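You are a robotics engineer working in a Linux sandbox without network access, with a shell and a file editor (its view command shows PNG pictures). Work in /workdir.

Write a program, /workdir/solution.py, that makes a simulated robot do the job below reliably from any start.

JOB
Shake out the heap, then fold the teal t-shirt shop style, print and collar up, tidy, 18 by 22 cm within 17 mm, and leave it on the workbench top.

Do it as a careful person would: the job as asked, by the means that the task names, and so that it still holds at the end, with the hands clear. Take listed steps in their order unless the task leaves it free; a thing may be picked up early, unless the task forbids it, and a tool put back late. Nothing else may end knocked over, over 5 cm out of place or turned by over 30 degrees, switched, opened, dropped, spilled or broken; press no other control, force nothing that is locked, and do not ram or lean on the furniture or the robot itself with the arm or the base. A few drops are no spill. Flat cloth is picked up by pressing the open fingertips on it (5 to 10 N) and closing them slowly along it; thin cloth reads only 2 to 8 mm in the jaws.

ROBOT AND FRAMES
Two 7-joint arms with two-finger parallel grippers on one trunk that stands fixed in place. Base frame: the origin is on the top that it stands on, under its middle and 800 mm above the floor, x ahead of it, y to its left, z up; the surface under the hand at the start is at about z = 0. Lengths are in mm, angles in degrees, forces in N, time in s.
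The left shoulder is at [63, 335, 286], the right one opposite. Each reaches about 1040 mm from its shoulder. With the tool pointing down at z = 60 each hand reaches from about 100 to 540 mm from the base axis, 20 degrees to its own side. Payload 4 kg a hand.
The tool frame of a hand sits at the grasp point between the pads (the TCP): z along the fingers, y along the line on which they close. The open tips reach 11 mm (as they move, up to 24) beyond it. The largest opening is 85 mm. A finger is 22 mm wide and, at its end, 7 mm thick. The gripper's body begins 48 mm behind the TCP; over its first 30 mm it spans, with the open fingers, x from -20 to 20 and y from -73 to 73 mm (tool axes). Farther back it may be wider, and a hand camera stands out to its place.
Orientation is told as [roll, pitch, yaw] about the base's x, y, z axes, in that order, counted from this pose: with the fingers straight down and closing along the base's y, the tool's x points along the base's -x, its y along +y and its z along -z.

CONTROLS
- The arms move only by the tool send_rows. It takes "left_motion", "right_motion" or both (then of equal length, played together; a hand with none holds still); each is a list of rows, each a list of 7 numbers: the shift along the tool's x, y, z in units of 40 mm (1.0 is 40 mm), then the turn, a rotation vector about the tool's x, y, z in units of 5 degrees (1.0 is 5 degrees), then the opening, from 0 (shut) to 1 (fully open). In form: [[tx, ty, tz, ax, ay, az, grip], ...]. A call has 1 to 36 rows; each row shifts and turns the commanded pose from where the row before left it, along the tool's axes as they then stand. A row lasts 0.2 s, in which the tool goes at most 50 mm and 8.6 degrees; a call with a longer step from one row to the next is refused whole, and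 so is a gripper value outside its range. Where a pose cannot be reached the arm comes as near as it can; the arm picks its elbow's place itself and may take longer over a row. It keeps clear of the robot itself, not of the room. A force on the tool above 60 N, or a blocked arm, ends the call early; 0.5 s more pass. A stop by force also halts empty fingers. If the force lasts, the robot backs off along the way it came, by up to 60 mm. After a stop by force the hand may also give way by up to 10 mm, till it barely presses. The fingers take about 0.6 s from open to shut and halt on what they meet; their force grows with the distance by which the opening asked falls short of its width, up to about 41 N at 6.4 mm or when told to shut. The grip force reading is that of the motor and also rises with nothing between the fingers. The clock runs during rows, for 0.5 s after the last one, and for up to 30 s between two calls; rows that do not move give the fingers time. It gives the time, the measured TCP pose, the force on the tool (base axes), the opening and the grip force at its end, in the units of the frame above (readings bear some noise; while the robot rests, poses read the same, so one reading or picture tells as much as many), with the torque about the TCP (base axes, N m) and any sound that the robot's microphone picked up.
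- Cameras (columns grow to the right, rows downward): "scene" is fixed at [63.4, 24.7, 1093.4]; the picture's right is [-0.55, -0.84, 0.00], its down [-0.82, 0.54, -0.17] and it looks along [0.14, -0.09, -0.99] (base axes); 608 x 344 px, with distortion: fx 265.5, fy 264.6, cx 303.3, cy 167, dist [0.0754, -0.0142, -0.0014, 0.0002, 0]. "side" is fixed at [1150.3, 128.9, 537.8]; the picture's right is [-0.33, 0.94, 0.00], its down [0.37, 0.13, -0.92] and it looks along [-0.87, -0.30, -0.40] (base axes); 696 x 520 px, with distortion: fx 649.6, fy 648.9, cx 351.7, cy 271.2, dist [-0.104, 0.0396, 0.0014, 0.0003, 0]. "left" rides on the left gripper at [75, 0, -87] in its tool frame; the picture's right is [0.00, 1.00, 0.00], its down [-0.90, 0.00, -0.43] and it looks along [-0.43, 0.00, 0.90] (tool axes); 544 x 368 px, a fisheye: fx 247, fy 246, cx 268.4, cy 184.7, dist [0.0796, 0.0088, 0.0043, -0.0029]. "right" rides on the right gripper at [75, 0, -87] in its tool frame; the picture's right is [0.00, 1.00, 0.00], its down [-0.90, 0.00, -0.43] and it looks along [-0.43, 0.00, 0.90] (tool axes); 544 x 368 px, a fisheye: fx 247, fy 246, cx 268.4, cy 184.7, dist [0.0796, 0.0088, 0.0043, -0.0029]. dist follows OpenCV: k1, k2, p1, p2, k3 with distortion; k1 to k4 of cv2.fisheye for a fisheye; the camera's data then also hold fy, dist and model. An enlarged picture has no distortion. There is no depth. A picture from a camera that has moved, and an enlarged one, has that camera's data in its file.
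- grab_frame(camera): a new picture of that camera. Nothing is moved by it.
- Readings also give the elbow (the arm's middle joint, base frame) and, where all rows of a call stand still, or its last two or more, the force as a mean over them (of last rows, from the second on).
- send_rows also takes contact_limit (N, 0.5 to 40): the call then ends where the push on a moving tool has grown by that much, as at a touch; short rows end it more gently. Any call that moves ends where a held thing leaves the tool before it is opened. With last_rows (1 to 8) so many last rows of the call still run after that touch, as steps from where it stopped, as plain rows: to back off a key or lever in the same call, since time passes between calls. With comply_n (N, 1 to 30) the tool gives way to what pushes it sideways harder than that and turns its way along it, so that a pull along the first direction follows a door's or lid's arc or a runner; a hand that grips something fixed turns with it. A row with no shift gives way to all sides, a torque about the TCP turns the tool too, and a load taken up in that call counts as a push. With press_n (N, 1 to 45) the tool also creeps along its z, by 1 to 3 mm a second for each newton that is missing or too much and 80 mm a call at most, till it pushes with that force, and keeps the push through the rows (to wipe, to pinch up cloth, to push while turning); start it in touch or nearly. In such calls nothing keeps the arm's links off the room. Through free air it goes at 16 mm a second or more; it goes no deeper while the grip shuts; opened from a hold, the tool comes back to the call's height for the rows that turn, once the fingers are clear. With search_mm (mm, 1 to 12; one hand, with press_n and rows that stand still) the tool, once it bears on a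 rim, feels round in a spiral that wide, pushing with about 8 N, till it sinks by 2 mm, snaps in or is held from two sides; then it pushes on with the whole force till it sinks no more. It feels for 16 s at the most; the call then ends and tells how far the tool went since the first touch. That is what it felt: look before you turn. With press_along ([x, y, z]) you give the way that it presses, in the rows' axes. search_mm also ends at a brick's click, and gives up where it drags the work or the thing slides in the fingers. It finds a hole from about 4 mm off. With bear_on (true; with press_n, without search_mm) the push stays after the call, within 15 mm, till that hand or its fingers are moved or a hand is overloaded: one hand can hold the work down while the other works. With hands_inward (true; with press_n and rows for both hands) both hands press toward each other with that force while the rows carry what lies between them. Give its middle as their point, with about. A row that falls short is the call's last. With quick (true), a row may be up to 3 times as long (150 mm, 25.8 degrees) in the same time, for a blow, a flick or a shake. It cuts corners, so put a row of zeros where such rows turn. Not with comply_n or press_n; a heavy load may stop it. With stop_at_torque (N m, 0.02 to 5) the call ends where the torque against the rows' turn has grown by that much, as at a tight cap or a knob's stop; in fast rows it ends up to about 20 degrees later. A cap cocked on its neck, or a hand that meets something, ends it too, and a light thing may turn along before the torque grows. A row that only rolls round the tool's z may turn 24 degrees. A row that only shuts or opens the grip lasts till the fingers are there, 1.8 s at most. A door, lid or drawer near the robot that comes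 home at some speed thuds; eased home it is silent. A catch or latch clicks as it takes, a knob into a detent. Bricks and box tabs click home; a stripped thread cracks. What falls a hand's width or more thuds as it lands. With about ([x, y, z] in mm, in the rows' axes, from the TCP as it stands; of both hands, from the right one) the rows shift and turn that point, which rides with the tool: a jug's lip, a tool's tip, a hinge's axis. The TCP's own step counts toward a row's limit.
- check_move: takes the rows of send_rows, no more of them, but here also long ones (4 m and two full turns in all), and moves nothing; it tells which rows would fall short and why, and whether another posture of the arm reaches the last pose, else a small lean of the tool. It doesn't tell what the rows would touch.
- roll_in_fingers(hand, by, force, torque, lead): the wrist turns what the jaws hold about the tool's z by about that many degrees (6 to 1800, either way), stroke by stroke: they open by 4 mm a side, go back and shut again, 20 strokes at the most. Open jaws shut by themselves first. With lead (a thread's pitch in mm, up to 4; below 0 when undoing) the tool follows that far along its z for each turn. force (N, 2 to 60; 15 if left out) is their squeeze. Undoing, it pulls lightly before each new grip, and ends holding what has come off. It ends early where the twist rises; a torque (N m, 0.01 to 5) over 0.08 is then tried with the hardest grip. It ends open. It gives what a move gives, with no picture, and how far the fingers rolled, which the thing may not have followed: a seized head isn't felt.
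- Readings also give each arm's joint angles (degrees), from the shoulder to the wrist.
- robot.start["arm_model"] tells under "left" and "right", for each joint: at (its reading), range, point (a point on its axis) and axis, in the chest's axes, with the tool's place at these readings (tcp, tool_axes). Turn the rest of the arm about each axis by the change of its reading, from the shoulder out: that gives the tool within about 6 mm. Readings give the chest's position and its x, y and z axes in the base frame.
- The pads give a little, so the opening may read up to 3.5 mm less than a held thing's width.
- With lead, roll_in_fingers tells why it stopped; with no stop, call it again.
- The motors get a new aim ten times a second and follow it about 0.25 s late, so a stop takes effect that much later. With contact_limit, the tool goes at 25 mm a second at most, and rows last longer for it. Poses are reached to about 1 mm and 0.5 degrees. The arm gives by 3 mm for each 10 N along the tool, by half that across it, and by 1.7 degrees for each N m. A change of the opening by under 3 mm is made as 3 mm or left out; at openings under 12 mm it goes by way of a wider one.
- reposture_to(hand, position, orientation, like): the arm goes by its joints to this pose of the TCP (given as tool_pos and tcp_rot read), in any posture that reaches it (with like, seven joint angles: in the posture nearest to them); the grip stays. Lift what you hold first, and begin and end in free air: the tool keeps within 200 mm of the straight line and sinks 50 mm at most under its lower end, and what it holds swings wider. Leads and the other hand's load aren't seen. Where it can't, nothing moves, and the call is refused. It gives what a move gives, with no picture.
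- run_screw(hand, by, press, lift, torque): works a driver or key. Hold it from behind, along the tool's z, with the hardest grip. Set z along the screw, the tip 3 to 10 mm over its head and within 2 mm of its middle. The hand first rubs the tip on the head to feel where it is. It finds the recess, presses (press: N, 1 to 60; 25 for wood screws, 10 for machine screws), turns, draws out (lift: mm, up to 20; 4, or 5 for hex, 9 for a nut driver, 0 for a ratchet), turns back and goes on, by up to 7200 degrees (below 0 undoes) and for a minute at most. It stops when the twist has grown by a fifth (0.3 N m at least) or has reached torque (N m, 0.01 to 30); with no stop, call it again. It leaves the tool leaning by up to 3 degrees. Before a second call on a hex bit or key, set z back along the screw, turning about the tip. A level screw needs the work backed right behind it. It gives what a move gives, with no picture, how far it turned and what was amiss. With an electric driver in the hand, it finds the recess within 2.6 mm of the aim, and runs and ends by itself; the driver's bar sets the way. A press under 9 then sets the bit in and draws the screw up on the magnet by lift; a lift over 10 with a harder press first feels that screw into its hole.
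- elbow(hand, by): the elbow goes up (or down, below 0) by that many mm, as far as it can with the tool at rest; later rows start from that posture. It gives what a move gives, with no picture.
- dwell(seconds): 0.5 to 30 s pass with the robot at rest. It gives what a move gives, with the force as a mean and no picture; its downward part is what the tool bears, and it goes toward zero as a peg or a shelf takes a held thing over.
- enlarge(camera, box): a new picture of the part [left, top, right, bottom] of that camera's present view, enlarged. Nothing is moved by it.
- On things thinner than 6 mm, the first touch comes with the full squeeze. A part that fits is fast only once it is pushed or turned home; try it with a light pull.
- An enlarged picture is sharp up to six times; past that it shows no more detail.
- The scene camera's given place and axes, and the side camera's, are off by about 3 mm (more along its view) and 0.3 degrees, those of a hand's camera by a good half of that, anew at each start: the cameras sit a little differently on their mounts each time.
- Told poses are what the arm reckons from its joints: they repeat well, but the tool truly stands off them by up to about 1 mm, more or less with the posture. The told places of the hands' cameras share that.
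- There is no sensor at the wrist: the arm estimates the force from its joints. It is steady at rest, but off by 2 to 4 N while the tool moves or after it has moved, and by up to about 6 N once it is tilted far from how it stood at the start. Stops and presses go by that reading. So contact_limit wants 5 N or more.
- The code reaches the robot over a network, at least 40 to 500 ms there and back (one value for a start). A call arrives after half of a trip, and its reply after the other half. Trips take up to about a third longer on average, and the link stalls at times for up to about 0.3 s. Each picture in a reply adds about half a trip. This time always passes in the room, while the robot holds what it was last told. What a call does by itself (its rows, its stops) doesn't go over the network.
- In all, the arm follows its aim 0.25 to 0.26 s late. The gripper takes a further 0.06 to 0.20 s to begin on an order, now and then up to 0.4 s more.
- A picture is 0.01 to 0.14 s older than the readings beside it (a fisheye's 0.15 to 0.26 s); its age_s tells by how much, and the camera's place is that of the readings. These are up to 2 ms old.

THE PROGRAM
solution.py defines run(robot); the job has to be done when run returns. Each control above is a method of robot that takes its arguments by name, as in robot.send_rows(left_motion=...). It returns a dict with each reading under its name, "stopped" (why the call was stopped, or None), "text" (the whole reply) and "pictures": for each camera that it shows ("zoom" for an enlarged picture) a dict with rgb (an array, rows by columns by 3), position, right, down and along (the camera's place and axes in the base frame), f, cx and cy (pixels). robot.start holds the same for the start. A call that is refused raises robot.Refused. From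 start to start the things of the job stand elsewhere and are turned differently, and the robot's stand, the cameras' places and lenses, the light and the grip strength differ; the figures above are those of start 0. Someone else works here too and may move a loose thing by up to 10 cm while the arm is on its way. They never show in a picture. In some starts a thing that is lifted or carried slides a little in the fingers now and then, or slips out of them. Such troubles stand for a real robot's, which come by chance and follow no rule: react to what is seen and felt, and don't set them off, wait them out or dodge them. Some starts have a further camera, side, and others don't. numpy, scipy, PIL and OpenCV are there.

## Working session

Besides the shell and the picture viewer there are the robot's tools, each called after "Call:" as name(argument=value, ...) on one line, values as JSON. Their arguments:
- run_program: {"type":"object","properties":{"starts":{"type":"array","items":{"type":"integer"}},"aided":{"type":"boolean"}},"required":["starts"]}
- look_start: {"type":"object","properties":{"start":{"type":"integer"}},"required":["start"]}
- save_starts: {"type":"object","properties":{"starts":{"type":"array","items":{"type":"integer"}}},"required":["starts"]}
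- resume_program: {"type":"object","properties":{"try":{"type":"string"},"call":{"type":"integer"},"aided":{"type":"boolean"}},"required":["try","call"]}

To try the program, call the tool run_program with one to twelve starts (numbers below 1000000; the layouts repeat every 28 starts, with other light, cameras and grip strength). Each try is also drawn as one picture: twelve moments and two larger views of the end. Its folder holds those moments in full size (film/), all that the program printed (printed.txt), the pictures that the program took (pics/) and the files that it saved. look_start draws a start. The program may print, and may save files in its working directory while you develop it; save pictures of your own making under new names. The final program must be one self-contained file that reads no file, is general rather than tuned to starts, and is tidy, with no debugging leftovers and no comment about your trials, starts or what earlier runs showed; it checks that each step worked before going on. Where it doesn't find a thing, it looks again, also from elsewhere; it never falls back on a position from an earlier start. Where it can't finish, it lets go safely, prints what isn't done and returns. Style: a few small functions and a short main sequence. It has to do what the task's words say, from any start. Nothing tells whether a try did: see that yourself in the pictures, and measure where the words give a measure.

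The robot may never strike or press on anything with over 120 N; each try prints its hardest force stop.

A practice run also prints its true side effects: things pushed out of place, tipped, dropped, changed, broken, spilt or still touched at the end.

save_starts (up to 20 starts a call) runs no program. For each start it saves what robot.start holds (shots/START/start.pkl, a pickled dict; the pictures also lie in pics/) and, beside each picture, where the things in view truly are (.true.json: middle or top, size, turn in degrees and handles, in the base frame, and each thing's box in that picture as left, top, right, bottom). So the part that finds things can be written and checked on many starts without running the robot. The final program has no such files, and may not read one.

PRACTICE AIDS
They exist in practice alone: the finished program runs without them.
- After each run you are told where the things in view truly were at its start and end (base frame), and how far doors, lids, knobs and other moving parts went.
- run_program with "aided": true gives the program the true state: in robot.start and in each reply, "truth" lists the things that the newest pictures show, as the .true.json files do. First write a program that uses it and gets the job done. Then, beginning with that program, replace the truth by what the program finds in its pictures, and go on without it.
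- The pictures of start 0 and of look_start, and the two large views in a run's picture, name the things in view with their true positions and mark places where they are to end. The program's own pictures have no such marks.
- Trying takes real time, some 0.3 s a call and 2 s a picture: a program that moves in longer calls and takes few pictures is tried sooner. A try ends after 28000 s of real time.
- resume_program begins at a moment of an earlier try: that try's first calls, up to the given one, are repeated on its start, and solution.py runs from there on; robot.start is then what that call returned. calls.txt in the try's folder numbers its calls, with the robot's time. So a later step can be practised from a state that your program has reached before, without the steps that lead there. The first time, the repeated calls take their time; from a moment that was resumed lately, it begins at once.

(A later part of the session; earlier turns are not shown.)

```bash
cd /workdir; cat dev/plan.py
```

```text
# ---------------------------------------------------------------- choosing places

LIMIT = 380    # the highest cost of a step that is still tried
PULLS = (1, 0), (1, 90), (-1, 90)
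POST = np.array([-35.0, 0.0])    # the mast, seen from above, where it passes the wrists
LEANS = np.mgrid[-30:61:15, 0:29:14].reshape(2, -1).T    # outward, and with the wrist to the arm's own side
SIDE_LEANS = np.linspace(-35, 35, len(LEANS))[:, None]    # of a pinch, in which both fingertips touch the bench


def other(hand):
    return HANDS[1 - HANDS.index(hand)]


def keep_off(distance, least):
    return 20 * over(least - 15 - distance) + 7 * over(least - distance) + 0.5 * over(least + 50 - distance)


def lean_cost(lean, height):
    return lean * np.where(height < 100, 0.6, 0.2) + 5 * over(lean - 32 - height / 4)


def clash(a, b):
    """The cost of two arms' nearness. Each is given by its camera and its joints."""
    (camera_a, arm_a), (camera_b, arm_b) = ((links[..., :2, :], links[..., 1:, :]) for links in (a, b))
    return keep_off(np.minimum.reduce([apart(arm_a, arm_b), apart(camera_a, arm_b) + 48, apart(camera_b, arm_a) + 48,
                                       apart(camera_a, camera_b) + 55]), 125)


class Planner:
    """Costs, roughly in mm of shortfall, of places for the hands and the cloth.

    Rough costs see the arms from above; they pick the few places for which the arms' links are worked out.
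    """

    def __init__(self, arms, bench):
        self.arms, self.bench = arms, bench
        self.foot = {h: np.array([at(shoulder, 0), shoulder]) for h, shoulder in arms.shoulder.items()}
        radius, height, lean = np.meshgrid(np.arange(5, 1500, 10), np.arange(0, 640, 20), np.arange(-35, 71, 5),
                                           indexing="ij")
        shoulder, ahead = arms.shoulder["left"], np.array([1.0, 0.0])
        strain = arm_links(shoulder, at(shoulder[:2] + radius[..., None] * ahead, height), lean[..., None] * ahead)[1]
        self.table = (3 * strain + lean_cost(np.abs(lean), height)).min(-1)

    def extent(self, hand, tips):
        """How far out the arm reaches, seen from above: near its base the wrist lies beyond the fingers."""
        offset = (tips - self.arms.shoulder[hand])[..., :2]
        return self.arms.shoulder[hand][:2] + unit(offset) * np.maximum(norm(offset), 275)[..., None]

    def tight(self, hand, tips):
        """The cost of places for the fingers: near things on the bench, the robot's feet or the bench's rim."""
        room, free, inland = (self.bench.read(name, tips) for name in ("room", "free", "inland"))
        low = (3 * over(48 - np.where(tips[..., 2] <= 10, room, free)) + 0.7 * over(80 - free) + 0.2 * over(60 - inland)
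               + keep_off(norm(tips[..., :2]), 115))
        return (np.where(tips[..., 2] < 140, low, 4 * over(40 - inland))
                + keep_off(norm((tips - self.arms.shoulder[hand])[..., :2]), 150)
                + 8 * over(np.abs(self.arms.bearing(hand, tips)) - 135))

    def effort(self, hand, tips):
        """The rough cost of places for one hand."""
        shoulder, extent = self.arms.shoulder[hand], self.extent(hand, tips)
        radius = np.minimum(norm((tips - shoulder)[..., :2]), 1490)
        mast, base = (gap(post, shoulder, extent) for post in (POST, self.arms.shoulder[other(hand)]))
        return (self.table[(radius / 10).astype(int), np.rint(tips[..., 2] / 20).astype(int)] + self.tight(hand, tips)
                + keep_off(mast, 110) + keep_off(base, 135) + 4 * over(-50 - self.bench.read("aloft", extent)))

    def crowding(self, left, right):
        """The rough cost of the arms' nearness to each other."""
        a, b = (self.arms.shoulder[h][:2] for h in HANDS)
        left, right = self.extent("left", left), self.extent("right", right)

        def parted(p, q, start, end):
            return ((p - start) * across(end - start)).sum(-1) * ((q - start) * across(end - start)).sum(-1) < 0

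        distance = np.minimum(gap(left, b, right), gap(right, a, left))
        return 7 * over(140 - np.where(parted(a, left, b, right) & parted(b, right, a, left), -distance, distance))

    def posture(self, hand, p, yawed=True):
        """An arm's camera and joints at poses, and the cost of these. Their yaws may be left open."""
        tips, leans, foot = p[..., :3], p[..., 4:6], self.foot[other(hand)]
        links, strain = arm_links(self.arms.shoulder[hand], tips, leans)
        cost = (4 * strain + 15 * over(strain - 20) + lean_cost(norm(leans), tips[..., 2]) + self.tight(hand, tips)
                + keep_off(apart(links, MAST), 105) + keep_off(apart(links, foot), 125)
                + 4 * over(-90 - self.bench.read("aloft", links[..., 1, :])))
        low, high = self.arms.yaw_range(hand, links, leans)
        links = np.concatenate([links[..., :1, :] - at(yawed * 80 * toward(p[..., None, 3]), 0), links], -2)
        if yawed:
            twist, knuckles = np.maximum(low - p[..., 3], p[..., 3] - high), 65 * toward(p[..., 3] + 90)
            free = np.minimum(*(self.bench.read("free", tips[..., :2] + side * knuckles) for side in (1, -1)))
            cost += 0.15 * over(twist + 60) + np.where(tips[..., 2] == 0, 8, 2) * over(twist)
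            cost += np.where(tips[..., 2] < 40, 4 * over(25 - free) + 0.5 * over(50 - free), 0)
            cost += sum(3 * over(90 - apart(links[..., :2, :], post)) for post in (MAST, *self.foot.values()))
        return links, cost

    def square_yaw(self, hand, path, beside):
        """The yaw that closes along a path: with the camera away from the other hand, if the last joint allows."""
        yaw, away = (heading(p[..., i, :] - path[..., 1, :])[..., None] for p, i in ((path, -1), (beside, 1)))
        yaw, middles = away + wrap(yaw + 90 - away, 180), self.arms.bearing(hand, path) + 180
        yaw += 180 * (np.abs(wrap(yaw - middles)).max(-1, keepdims=True) > 145)
        return middles[..., :1] + wrap(yaw - middles[..., :1])

    def leaning(self, paths, square=False):
        """The costs along a path for each hand, and the poses in which the hands keep clear of each other.

        A square pinch at a path's start closes along the path, so the hand can only lean to the side there.
        """
        options, each = [], np.arange(paths[0].size // 3)
        for hand, path, beside in zip(HANDS, paths, paths[::-1]):
            shoulder = self.arms.shoulder[hand]
            outward = unit((path - shoulder)[..., None, :2])
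            leans = LEANS[:, :1] * outward - np.sign(shoulder[1]) * LEANS[:, 1:] * across(outward)
            yaw = self.square_yaw(hand, path, beside)
            if square:
                leans[..., 0, :, :] = SIDE_LEANS * toward(yaw)
            poses = pose(path[..., None, :], yaw[..., None], leans).reshape(len(each), -1, 7)
            options.append((poses, *self.posture(hand, poses, square)))
        poses, links, costs = zip(*options)
        picks = [cost.argmin(1) for cost in costs]
        for i in (0, 1, 0):
            fixed = each, picks[1 - i]
            total = costs[i] + costs[1 - i][fixed][:, None] + clash(links[i], links[1 - i][fixed][:, None])
            picks[i] = total.argmin(1)
        return total.min(1).reshape(paths[0].shape[:-1]), [p[each, pick] for p, pick in zip(poses, picks)]

    def paths(self, left, right, rough=False, square=False):
        """The cost of one path for each hand: its worst point, and a little of the rest."""
        if rough:
            cost = 0.5 * (self.effort("left", left) + self.effort("right", right)) + 0.1 * self.crowding(left, right)
        else:
            cost = self.leaning((left, right), square)[0]
        return cost.max(-1) + 0.3 * cost.mean(-1)

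    def folding(self, frames, paths, rough=False):
        """The costs of a fold's two paths in a frame: with the left hand on the first, and on the second."""
        paths = [place(frames, path[[0, 1, 3, 5, 6, -1]]) for path in paths]
        costs = np.array([self.paths(*order, rough, square=True) for order in (paths, paths[::-1])])
        return costs + 4 * over(costs - LIMIT) + 3 * over(40 - self.bench.read("free", sum(paths)[..., 1, :] / 2))

    def finishing(self, frames, side, pull, rough=False):
        """The cost of what is left once the shirt has been pulled to one side and that side has been folded."""
        frames = at(place(frames, [(side * pull, 0)])[..., 0, :], frames[..., 2])
        return (0.3 * pull + self.cramped(place(frames, BAND), 30)
                + sum(self.folding(frames, fold, rough).min(0) for fold in (plain_side_fold(-side), PLAIN_TOP_FOLD)))

    def cramped(self, points, margin=15):
        """The cost of cloth that lies at some points: worst against the robot, milder near anything else."""
        posts = np.min([norm(points - post[:2]) for post in (MAST[0], *self.arms.shoulder.values())], 0)
        short = over(margin - self.bench.read("room", points))
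        return 2 * short.max(-1) + 5 * short.mean(-1) + 10 * over(72 - posts.min(-1))

    def places(self, shape, cost, margin=15, count=300):
        """Good frames for cloth of some shape, several at each angle, with their costs."""
        spots = self.bench.spots(0, 4)
        spots, found = spots[norm(spots - (250, 0)) < 800], []
        for angle in np.arange(-180, 180, 7.5):
            cramped = self.cramped(place(at(spots, angle), shape), margin)
            free = np.argsort(cramped)[:max(20, (cramped < 300).sum())]
            frames = at(spots[free], angle)
            rough = cramped[free] + cost(frames, True)
            found += [(rough[i] + 15 * rank, *frames[i]) for rank, i in enumerate(np.argsort(rough)[:20])]
        frames = np.array(sorted(found))[:count, 1:]
        return frames, self.cramped(place(frames, shape), margin) + cost(frames, False)

    def fold_places(self):
        """The frames in which the flat shirt can best be folded, with their costs."""
        found = []
        for side, pull in PULLS:
            def cost(frames, rough):
                return self.folding(frames, plain_side_fold(side, pull), rough).min(0) + self.finishing(frames, side, pull, rough)

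            found.append(self.places(FLAT, cost, count=150))
        frames, costs = map(np.concatenate, zip(*found))
        best = np.argsort(costs)[:150]
        return frames[best], costs[best]

    def lay(self, frames, paths, held=None, rough=False):
        """The cost of taking cloth that is held at two places to two paths in a frame, and along them."""
        ways, turn = [place(frames, path[[0, 2, 4, 5]]) for path in paths], 0
        if held is not None:
            *leads, turns = turning(at(held, 200), [way[..., 0, :] for way in ways])
            ways, turn = [np.concatenate(parts, -2) for parts in zip(leads, ways)], np.abs(turns[..., -1])
        return self.paths(*ways, rough) + 0.15 * turn + 0.05 * self.crowding(*ways).max(-1)

    def sleeve_hand(self):
        """The hand that had best hold the shirt's own left side."""
        frames, costs = self.fold_places()
        left, right = ((costs + self.lay(frames, laying(HEM_GRIPS[::step], COVER))).min() for step in (-1, 1))
        note(f"sleeve hand {left:.0f} {right:.0f} best place {frames[0].round()} {costs[0]:.0f}")
        return "left" if left < right else "right"

    def strip(self, hand, start, head_hand):
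        """Where one hand hangs and shakes the shirt, and the frame in which it then draws it out."""
        def cost(frames, rough):
            ends = {h: place(frames, [(0, 0 if h == head_hand else 30 - STRIP, 0)]) for h in HANDS}
            drawing = self.effort(hand, place(frames, [(0, -STRIP, 300), (0, -STRIP / 2, 160), (0, 0, 0)])).max(-1)
            return (self.paths(*ends.values(), rough) + drawing + 0.1 * self.crowding(*ends.values())[..., 0]
                    + 0.05 * norm(ends[other(head_hand)][..., 0, :2] - start))

        frames, costs = self.places([(0, y) for y in np.linspace(-STRIP, -60, 6)], cost, 110)
        frame = frames[np.argmin(costs)]
        tail = place(frame, [(0, -STRIP)])[0]
        spots = self.bench.spots(0)
        ways = np.concatenate([np.linspace(end, spots, 7, axis=1)[:, 1:] for end in (start, tail)], 1)
        costs = (self.effort(hand, at(spots, HANG)) + self.effort(hand, at(ways, 300)).max(-1)
                 + self.cramped(ways, 100) + 0.1 * norm(spots - start) + 0.2 * norm(spots - tail))
        return spots[np.argmin(costs)], frame

    def grip(self, hand, way, outward, turns=0, beside=None, square=False):
        """A way of poses with its yaws, and its first lean, chosen for a pinch. The other hand's way may lie beside it."""
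        swivel, lean = (grid.ravel() for grid in np.meshgrid(np.arange(-90, 91, 10), np.arange(-35, 36, 3.5)))
        middle = self.arms.bearing(hand, way[0]) + 180
        yaw = middle + wrap(heading(outward) + np.array([[90], [-90]]) + swivel - middle)
        ways = pose(way[:, :3], yaw[..., None] + turns, way[:, 4:6])
        ways[..., 0, 4:6] = lean[:, None] * toward(yaw)
        links, costs = self.posture(hand, ways)
        if beside is not None:
            costs += clash(links, self.posture(other(hand), beside)[0])
        costs -= costs.min((0, 1))
        cost = costs[..., 0] + costs[..., 1:].max(-1, initial=0) + 0.8 * np.abs(swivel) + square * 8 * over(np.abs(swivel) - 15)
        note(f"grip {hand} cost {cost.min():.0f} swivel {swivel[np.argmin(cost) % len(swivel)]} lean {lean[np.argmin(cost) % len(lean)]}")
        return ways[np.unravel_index(np.argmin(cost), cost.shape)]

    def ways(self, paths, outwards, turns=0, square=False):
        """The poses of both hands along paths that begin with a pinch."""
        ways = self.leaning(paths, square)[1]
        for i in (0, 1, 0):
            ways[i] = self.grip(HANDS[i], ways[i], outwards[i], turns, ways[1 - i], square)
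        return dict(zip(HANDS, ways))

    def viewpoints(self, target, turn):
        """Poses from which the hands' cameras see a place, for the hands that can get there."""
        offsets = np.vstack([r * toward(np.arange(turn, turn + 360, 20)) for r in (100, 170, 240, 310, 380)])
        tips = np.vstack([at(target + offsets, z) for z in (330, 380, 430)])
        leans = unit(target - tips[:, :2]) * np.degrees(np.arctan(norm(target - tips[:, :2]) / tips[:, 2]))[:, None]
        plain = 0.5 * (430 - tips[:, 2]) + 2 * over(norm(leans) - 22) + 0.3 * over(-self.bench.read("room", tips) - 60)
        costs = {}
        for hand in HANDS:
            shoulder = self.arms.shoulder[hand]
            links, strain = arm_links(shoulder, tips, leans)
            wrists = links[:, 1]
            clear = np.minimum(gap(POST, shoulder, wrists), gap(POST, wrists, tips))
            costs[hand] = (plain + 10 * strain + 5 * over(185 - clear) + 0.02 * norm((tips - shoulder)[:, :2])
                           + 5 * over(230 - gap(self.arms.shoulder[other(hand)], wrists, tips))
                           + 4 * over(-80 - self.bench.read("aloft", wrists)))
        both = (costs["left"][:, None] + costs["right"] + 4 * self.crowding(tips[:, None], tips)
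                + 3 * over(280 - norm(tips[:, None, :2] - tips[:, :2])))
        picks = dict(zip(HANDS, np.unravel_index(np.argmin(both), both.shape)))
        if both.min() > 260:
            hand = min(HANDS, key=lambda h: costs[h].min())
            picks = {hand: np.argmin(costs[hand])}
        poses = {}
        for hand, i in picks.items():
            middle = self.arms.bearing(hand, tips[i]) + 180
            twist = wrap(heading(leans[i]) + 180 - middle)
            poses[hand] = pose(tips[i], middle + (twist if abs(twist) < 150 else wrap(twist, 180)), leans[i], OPEN)
        return poses

    def parking(self, hand, busy):
        """A resting pose clear of the places that the other hand goes to."""
        shoulder = self.arms.shoulder[hand]
        spots = at(shoulder[:2] + 330 * toward(np.sign(shoulder[1]) * np.arange(-50, 101, 10)), 330)[:, None]
        apart = np.minimum(gap(spots, self.arms.shoulder[other(hand)], busy), gap(busy, shoulder, spots)).min(-1)
        costs = (3 * over(280 - apart) + 0.4 * over(-self.bench.read("room", spots[:, 0]))
                 + 0.05 * norm(spots[:, 0] - self.arms.now(hand)[:3]))
        spot = spots[np.argmin(costs), 0]
        return self.arms.reach(hand, spot, self.arms.bearing(hand, spot) + 180)
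```

```bash
cd /workdir; cat dev/act.py dev/main.py
```

```text
# ---------------------------------------------------------------- handling the cloth

RELEASE = (1, 1, 18), (2, 4, 36), (4, 8, 36), (30, 28, 36), (30, 130, 36)


def shortening(opening):
    """How far the fingertips draw back as they open."""
    return 13.3 * (opening / OPEN) ** 2.8


class Worker:
    def __init__(self, robot):
        self.robot, self.arms, self.bench = robot, Arms(robot), Bench()
        self.planner = Planner(self.arms, self.bench)
        self.cloth = None
        self.tried = []

    def travel(self, goals, busy=None):
        """Takes empty hands to their goals. A hand without one is parked clear of the other's places."""
        arms, planner = self.arms, self.planner
        busy = np.array([p[:3] for p in goals.values()]) if busy is None else busy
        goals = {h: goals[h] if h in goals else planner.parking(h, busy) for h in HANDS}
        first, second = sorted(HANDS, key=lambda h: planner.crowding(
            *(goals[h][:3] if each == h else arms.now(each)[:3] for each in HANDS)))
        if not arms.swing(first, goals[first]):
            arms.swing(second, planner.parking(second, np.linspace(arms.now(first), goals[first], 5)[:, :3]))
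            if not arms.swing(first, goals[first]):
                arms.circle(first, goals[first])
        if not arms.swing(second, goals[second]):
            arms.circle(second, goals[second])

    def view_of(self, target, turn=0):
        goals = self.planner.viewpoints(target, turn)
        self.travel(goals)
        self.arms.follow({h: [p] for h, p in goals.items()})
        return View([self.robot.grab_frame(camera=c)["pictures"][c] for c in ("scene", *goals)], self.arms.bodies())

    def survey(self):
        """Finds the shirt and maps the bare bench around it and between the arms."""
        pictures = self.robot.start["pictures"]
        first = View([pictures[c] for c in ("scene", *HANDS)], self.arms.bodies())
        self.cloth = self.bench.find_cloth(first)
        if self.cloth is not None:
            self.bench.add(first, self.cloth)
        second = self.view_of(np.array([280.0, 0.0]))
        self.cloth = self.bench.find_cloth(second) if self.cloth is None else self.cloth
        sight = self.look()
        self.bench.add(second, self.cloth)
        return sight

    def look(self):
        for attempt, elsewhere in enumerate([(300, 0), (400, 450), (400, -450), (100, 750), (100, -750), (300, 0)]):
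            with contextlib.suppress(Trouble):
                view = self.view_of(np.array(elsewhere, float) if self.cloth is None else self.cloth, 7 * attempt)
                self.cloth = self.bench.find_cloth(view)
                sight = None if self.cloth is None else Sight(view, self.cloth)
                if sight and sight.area > 12000 and sight.hidden < 0.08 + 0.1 * attempt:
                    self.cloth = sight.middle
                    self.bench.add(view, self.cloth)
                    return sight
        raise Unfinished("the shirt is not to be seen")

    def worn(self, spots):
        """A cost that keeps the hands from places where a step has failed."""
        return sum((3 * over(60 - norm(spots[..., :2] - before)) for before in self.tried), 0 * spots[..., 0])

    def reaching(self, corners):
        """The cost of pinching two corners, the first with the left hand."""
        spots = at([spot for spot, _ in corners], 0)
        return self.planner.paths(*spots[:, None]) + 0.1 * self.planner.crowding(*spots) + self.worn(spots).max()

    def pinch(self, ways, outwards, height=18):
        """Presses the open fingertips on the cloth where the ways begin, and closes them along it.

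        The finger that stands farther in stays in its place, so that the cloth is not drawn along.
        """
        arms, starts, inward = self.arms, {}, {}
        for (hand, way), outward in zip(ways.items(), outwards):
            closing = toward(way[0, 3] + 90)
            inward[hand] = at(-closing * (outward @ closing) / 2, 0)
            starts[hand] = way[0] + pose(-PINCH * inward[hand], 0, opening=PINCH)
            self.tried.append(way[0, :2])
        self.travel({h: arms.reach(h, at(p, 150), p[3], p[4:6], PINCH) for h, p in starts.items()},
                    np.vstack([*ways.values()])[:, :3])
        arms.follow({h: [*(arms.reach(h, at(p, z), p[3], p[4:6], PINCH) for z in (110, 85, 62)),
                         *(p + pose(UP * z, 0) for z in (44, 30, height))] for h, p in starts.items()})
        for hand, p in starts.items():
            if not arms.follow({hand: [p - pose(UP * 14, 0)]}, step=5, contact_limit=6):
                raise Trouble("the fingers did not meet the bench")
        openings = np.append(np.linspace(PINCH, 0, 9)[1:], 0)
        rises = shortening(PINCH) - shortening(openings) - 1.1
        arms.follow({h: arms.now(h) + pose(np.outer(PINCH - openings, inward[h]) + np.outer(rises, UP), 0,
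                                           opening=openings - PINCH) for h in ways})
        if not all(arms.holds(h) for h in ways):
            raise Trouble("the fingers closed on nothing")
        del self.tried[-len(ways):]

    def carry(self, ways, part=slice(None), **options):
        """Takes the hands along a part of their ways, leaning them further where the arms' reach needs it."""
        return self.arms.follow({h: [self.arms.reach(h, p[:3], p[3], p[4:6]) for p in way[part]]
                                 for h, way in ways.items()}, **options)

    def set_down(self, ways, first, step):
        """Takes the hands to the ends of their ways and lets go."""
        self.carry(ways, slice(first, None), step=step)
        self.release(list(ways), unit(sum(way[-1, :2] - way[-3, :2] for way in ways.values())))

    def release(self, hands, onward):
        """Opens the fingers, slips them off the cloth's edge and lifts them."""
        ways = {}
        for hand in hands:
            p = self.arms.now(hand)
            rise = 0.4 * np.abs(p[4:6] @ toward(p[3] + 90))
            ways[hand] = [self.arms.reach(hand, p[:3] + at(onward[:2] * ahead, up + rise), p[3], p[4:6], opening)
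                          for ahead, up, opening in RELEASE]
        with contextlib.suppress(Trouble):
            self.arms.follow(ways, step=30)

    def shake(self, hands, stroke, times):
        down = {h: np.append(self.arms.tool(h)[1].T @ (-stroke * UP / 40), [0, 0, 0, 0]) for h in hands}
        stopped = self.arms.send({h: [row.tolist(), (-row).tolist()] * times for h, row in down.items()}, quick=True)
        if stopped:
            raise Trouble(stopped)

    def let_go(self, hand):
        p = self.arms.now(hand)
        with contextlib.suppress(Trouble):
            self.arms.follow({hand: [self.arms.reach(hand, at(p, z), p[3], p[4:6], PINCH)
                                     for z in (p[2] + 2, p[2] + 4, p[2] + 6, max(p[2] + 8, 200))]})

    def put_down(self):
        """Lets go of whatever is held, low over the bare bench, and lifts the hands."""
        arms = self.arms
        first, last = sorted(HANDS, key=lambda h: (arms.holds(h), self.bench.read("room", arms.now(h))))
        self.let_go(first)
        p = arms.now(last)
        if arms.holds(last) and p[2] > 100:
            spots = self.bench.spots(60)
            costs = self.planner.effort(last, at(spots, 100)) + 0.3 * norm(spots - p[:2]) + 2 * over(150 - self.bench.read("room", spots))
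            self.cloth = spots[np.argmin(costs)]
            above, low = (arms.reach(last, at(self.cloth, z)) for z in (max(p[2], 300), 90))
            arms.swing(first, self.planner.parking(first, np.linspace(p, above, 5)[:, :3]))
            try:
                arms.follow({last: [above, low]})
            except Trouble:
                arms.swing(last, low)
        self.let_go(last)

    def shake_out(self, sight, tips):
        """Lifts the shirt by one of some tips, shakes it, and draws it out. Gives where that tip ends."""
        arms, planner = self.arms, self.planner

        def cost(choice):
            hand, point, blunt = choice
            spot = at(sight.tip(point)[0], 0)
            return planner.effort(hand, spot) + 600 * blunt - 0.3 * norm(point - sight.middle) + self.worn(spot)

        hand, point, _ = min(((h, *tip) for h in HANDS for tip in tips), key=cost)
        spot, outward = sight.tip(point)
        hang, frame = planner.strip(hand, spot, planner.sleeve_hand())
        tail, head = place(frame, [(0, -STRIP), (0, 0)])
        onward = unit(head - tail)
        path = np.array([at(spot, 0), at(spot, 200), at(hang, HANG), at(tail + 40 * onward, STRIP - 60),
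                         at(tail + 200 * onward, 240), at(head, 10)])
        if norm(hang - tail) > 150:
            path[3:5, 2] = 250, 150
        bearings = arms.bearing(hand, path)
        first = planner.grip(hand, pose(path, 0), outward, bearings - bearings[0])
        way = {hand: pose(path, planner.grip(hand, first[-1:], onward)[0, 3] + bearings - bearings[-1])}
        way[hand][:2], way[hand][2, 3] = first[:2], bearings[2] + 180
        self.pinch(way, [outward], 24)
        self.carry(way, slice(1, 3))
        arms.raise_elbows()
        self.shake([hand], 70, 3)
        self.set_down(way, 3, 36)
        self.cloth = (head + tail) / 2
        return head

    def stretch(self, ways, first):
        """Draws the hands apart till the cloth is taut, and widens the rest of their ways to suit."""
        arms, span = self.arms, ways["left"][first, :3] - ways["right"][first, :3]
        away = {"left": pose(unit(span), 0), "right": pose(-unit(span), 0)}
        self.carry({h: way + 70 * away[h] for h, way in ways.items()}, [first], step=8, contact_limit=5)
        for hand in HANDS:
            ways[hand][first:] += away[hand] * (norm(arms.now("left")[:2] - arms.now("right")[:2]) - 16 - norm(span)) / 2

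    def lay(self, corners, paths, frame, stretch=False):
        """Lifts the shirt by two corners, shakes it, and lays it down along two paths in a frame."""
        spots, outwards = zip(*corners)
        laid = [place(frame, path) for path in paths]
        *leads, turns = turning(at(spots, 200), [path[0] for path in laid])
        turns = np.concatenate([[0, 0], turns, np.full(len(laid[0]), turns[-1] + turns[0])])
        ways = self.planner.ways([np.vstack([at(spot, 0), at(spot, 120), *parts]) for spot, *parts in zip(spots, leads, laid)],
                                 outwards, turns)
        self.tried.append(frame[:2])
        self.pinch(ways, outwards)
        self.carry(ways, slice(1, 7))
        self.arms.raise_elbows()
        if stretch:
            self.stretch(ways, 6)
            self.carry(ways, [6])
        self.shake(HANDS, 50, 2)
        self.set_down(ways, 7, 35)
        self.tried.pop()
        self.cloth = np.mean([path[-4, :2] for path in laid], 0)

    def lay_best(self, plans):
        """Makes the cheapest of some lays, each given by its cost and its arguments. Tells whether there was one."""
        if plans:
            note(f"chosen {min(plans, key=lambda plan: plan[0])[3].round()} costs {[round(plan[0]) for plan in plans]}")
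            self.lay(*min(plans, key=lambda plan: plan[0])[1:])
        return bool(plans)

    def spread(self, corners):
        """Holds the shirt taut by two far corners, so that it falls open. Tells whether they were in reach.

        If the corners are its own right and left cuff, in that order, it comes to lie on its print.
        """
        planner, plans = self.planner, []
        grips = np.array([(1, 0), (-1, 0)]) * min(0.5 * norm(corners[0][0] - corners[1][0]), 200)
        for step in (1, -1):
            held, reaching = [spot for spot, _ in corners[::step]], self.reaching(corners[::step])
            paths = laying(grips[::step], SPREAD)

            def cost(frames, rough):
                hem = planner.paths(*(place(frames, [(x, -260, 0)]) for x in (132, -132)[::step]), rough)
                return planner.lay(frames, paths, held, rough) + np.minimum(hem, 250) + self.worn(frames)

            if reaching < LIMIT:
                frames, costs = planner.places(SPREAD, cost, count=120)
                plans.append((reaching + costs.min(), corners[::step], paths, frames[np.argmin(costs)], True))
        return self.lay_best(plans)

    def lay_by_hem(self, corners):
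        """Lays the shirt out by its hem, where it can be folded. Tells whether that was in reach."""
        planner, plans = self.planner, []
        frames, folding = planner.fold_places()
        for step in (1, -1):
            held, reaching = [spot for spot, _ in corners[::step]], self.reaching(corners[::step])
            paths = laying(HEM_GRIPS[::step], COVER)
            costs = planner.lay(frames, paths, held) + self.worn(frames)
            best = np.argmin(costs + folding)
            note(f"option {step} reach {reaching:.0f} lay {costs[best]:.0f} folding {folding[best]:.0f} goal {frames[best].round()}")
            if max(reaching, costs[best]) < LIMIT:
                plans.append((reaching + costs[best] + folding[best], corners[::step], paths, frames[best]))
        return self.lay_best(plans)

    def best_fold(self, frame, folds):
        """The cheapest of some folds, each given with a cost of its own: its whole cost, and each hand's path."""
        plans = []
        for cost, fold in folds:
            paths, costs = [place(frame, path) for path in fold], self.planner.folding(frame, fold)
            plans.append((cost + costs.min() + sum(self.worn(path[0]) for path in paths), paths[::(1, -1)[costs.argmin()]]))
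        cost, paths = min(plans, key=lambda plan: plan[0])
        note(f"fold cost {cost:.0f} own {self.planner.paths(*paths, square=True):.0f} via {[within(frame, p[[0, 1, -1]]).round().astype(int).tolist() for p in paths]}")
        return cost, paths

    def fold(self, paths):
        """Pinches the cloth where two paths begin and carries it over along them."""
        outwards = [unit(path[1, :2] - path[-1, :2]) for path in paths]
        ways = self.planner.ways(paths, outwards, square=True)
        self.pinch(ways, outwards)
        self.set_down(ways, 1, 30)
        self.cloth = np.mean([path[-1, :2] for path in paths], 0)


# ---------------------------------------------------------------- the job

def lies_ready(worker, sight, frame):
    """Whether the shirt lies flat on its print, in a place where it can be folded."""
    low, high = sight.bounds(frame)
    note(f"body {sight.matches(frame, BODY):.2f} low {low.round()} high {high.round()}")
    return (sight.matches(frame, BODY) > 0.85 and min(-low[0], high[0]) > SLEEVES and not sight.face_up(frame)
            and worker.best_fold(frame, next_folds(worker.planner, sight, frame, 0))[0] < 3 * LIMIT)


def tips_to_lift(sight, frame):
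    """The silhouette's tips, each with a cost. Plain corners of the shirt come first."""
    known = sight.matches(frame, RIM) > 0.36 and sight.area > 65000
    for point, blunt in sight.tips():
        near = RIM[norm(RIM - within(frame, point)) < 90]
        yield point, blunt - (known and len(near) > 10 and sight.matches(frame, near))


def open_further(worker, sight, frame, head):
    """One step toward a flat shirt: by the hem, else by the cuffs or the ends, else by one tip.

    Gives where that one tip ends; given back as head, it is taken for the shirt's own left cuff.
    """
    face_up = sight.face_up(frame)
    hem = sight.area > 85000 and sight.matches(frame, HEM_END) > 0.65 and sight.corners(frame, HEM_CORNER[0], 55)
    cuffs = sight.area > 70000 and sight.matches(frame, SHOULDERS) > 0.52 and sight.corners(frame, SLEEVE[0], 110)
    if hem and not (face_up and sight.matches(frame, BODY) > 0.8) and worker.lay_by_hem(hem):
        return None
    if cuffs and worker.spread(cuffs[::-1] if face_up else cuffs):
        return None
    if head is not None and norm(np.subtract(*sight.ends())) > 330:
        if worker.spread([sight.tip(end) for end in sorted(sight.ends(), key=lambda end: -norm(end - head))]):
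            return None
    return worker.shake_out(sight, list(tips_to_lift(sight, frame)))


def flatten(worker, sight):
    """Shakes the shirt out until it lies flat on its print."""
    head = None
    for _ in range(ROUNDS):
        frame = sight.fit()
        note(f"area {sight.area} share {sight.matches(frame, RIM):.2f} print {sight.print_area()} folding -", sight, frame)
        if lies_ready(worker, sight, frame):
            return sight, frame
        if worker.arms.reading["time_s"] > DEADLINE:
            break
        try:
            head = open_further(worker, sight, frame, head)
        except Trouble as trouble:
            print("Starting a step over:", str(trouble)[:80])
            worker.put_down()
        sight = worker.look()
    raise Unfinished("the shirt does not lie flat")


def find_again(worker, frame):
    """Looks at the shirt during the folds. Gives its frame, near a given one, and how many folds it shows."""
    sight = worker.look()
    width, length = np.diff(sight.bounds(frame), axis=0)[0]
    made = 3 if length < 330 else 2 if width < 250 else 1 if width < 375 else 0
    frame = sight.squared(frame) if made > 1 else sight.fit(frame[2] + np.arange(-16, 17, 4))
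    low, high = sight.bounds(frame)
    note(f"rect {(high - low).round()} made {made} low {low.round()} high {high.round()} fill {sight.area / (high - low).prod():.2f} print {sight.print_area()} frame {frame.round()}", sight, frame)
    return sight, frame, made


def is_tidy(sight, frame, made):
    """Whether the shirt has the shape that it should have after so many folds."""
    low, high = sight.bounds(frame)
    (width, length), fill = high - low, sight.area / (high - low).prod()
    if made < 2:
        return sight.matches(frame, BODY) > 0.5 and (made == 0 or abs(min(-low[0], high[0]) - CREASE) < 28)
    if made == 2:
        return abs(width - WIDTH) < TOLERANCE + 5 and length > 400 and fill > 0.85
    return max(abs(width - WIDTH), abs(length - LENGTH)) < TOLERANCE - 3 and fill > 0.84 and sight.print_area() > 2500


def next_folds(planner, sight, frame, made):
    """Ways to make the next fold, each with a cost: one side onto the back, the other, the collar's end onto the hem."""
    def grips(*marks):
        return within(frame, [sight.edge(frame, mark) for mark in marks])

    if made == 2:
        return [(0, top_fold(grips(SHOULDER, SHOULDER * MIRROR)))]
    if made == 1:
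        edge = min(np.array(sight.bounds(frame))[:, 0], key=abs)
        choices = [(0, -np.sign(edge), edge - np.sign(edge) * (2 * CREASE + 3), 0)]
    else:
        choices = [(planner.finishing(frame, side, pull), side, side * CREASE, pull) for side in (1, -1) for pull in (0, 50, 80, 110)]
    folds = []
    for cost, side, crease, pull in choices:
        sleeve, hem = grips(SLEEVE * (side, 1), HEM_SIDE * (side, 1))
        folds += [(cost + 1.5 * inward + upward, side_fold([sleeve - (side * inward, 0), hem + (0, upward)], crease, pull))
                  for inward in np.arange(0, 1 + over(abs(sleeve[0]) - 170), 20) for upward in (0, 25, 50)]
    return folds


def fold_up(worker, sight, frame):
    """Folds the flat shirt, checking each fold. Gives the last look at it and whether it came out right."""
    made = 0
    for _ in range(6):
        try:
            worker.fold(worker.best_fold(frame, next_folds(worker.planner, sight, frame, made))[1])
        except Trouble as trouble:
            print("Starting a fold over:", str(trouble)[:80])
            worker.put_down()
        sight, frame, made = find_again(worker, frame)
        if not is_tidy(sight, frame, made) and STRICT:
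            break
        if made == 3:
            print("Folded to %.0f by %.0f mm." % tuple(np.diff(sight.bounds(frame), axis=0)[0]), is_tidy(sight, frame, made))
            return sight, True
    return sight, False


def run(robot):
    robot = instrument(robot)
    worker = Worker(robot)
    try:
        sight = worker.survey()
        for _ in range(ATTEMPTS):
            sight, done = fold_up(worker, *flatten(worker, sight))
            note("end", robot.grab_frame(camera="side") and None) if "side" in robot.start["pictures"] else 0
            if done:
                return
        raise Unfinished("the folds did not come out tidy")
    except (Trouble, Unfinished) as trouble:
        print("Not done:", str(trouble)[:80])
        worker.put_down()


ROUNDS, ATTEMPTS, DEADLINE, SLEEVES, STRICT = 12, 4, 1e9, 170, 1
```

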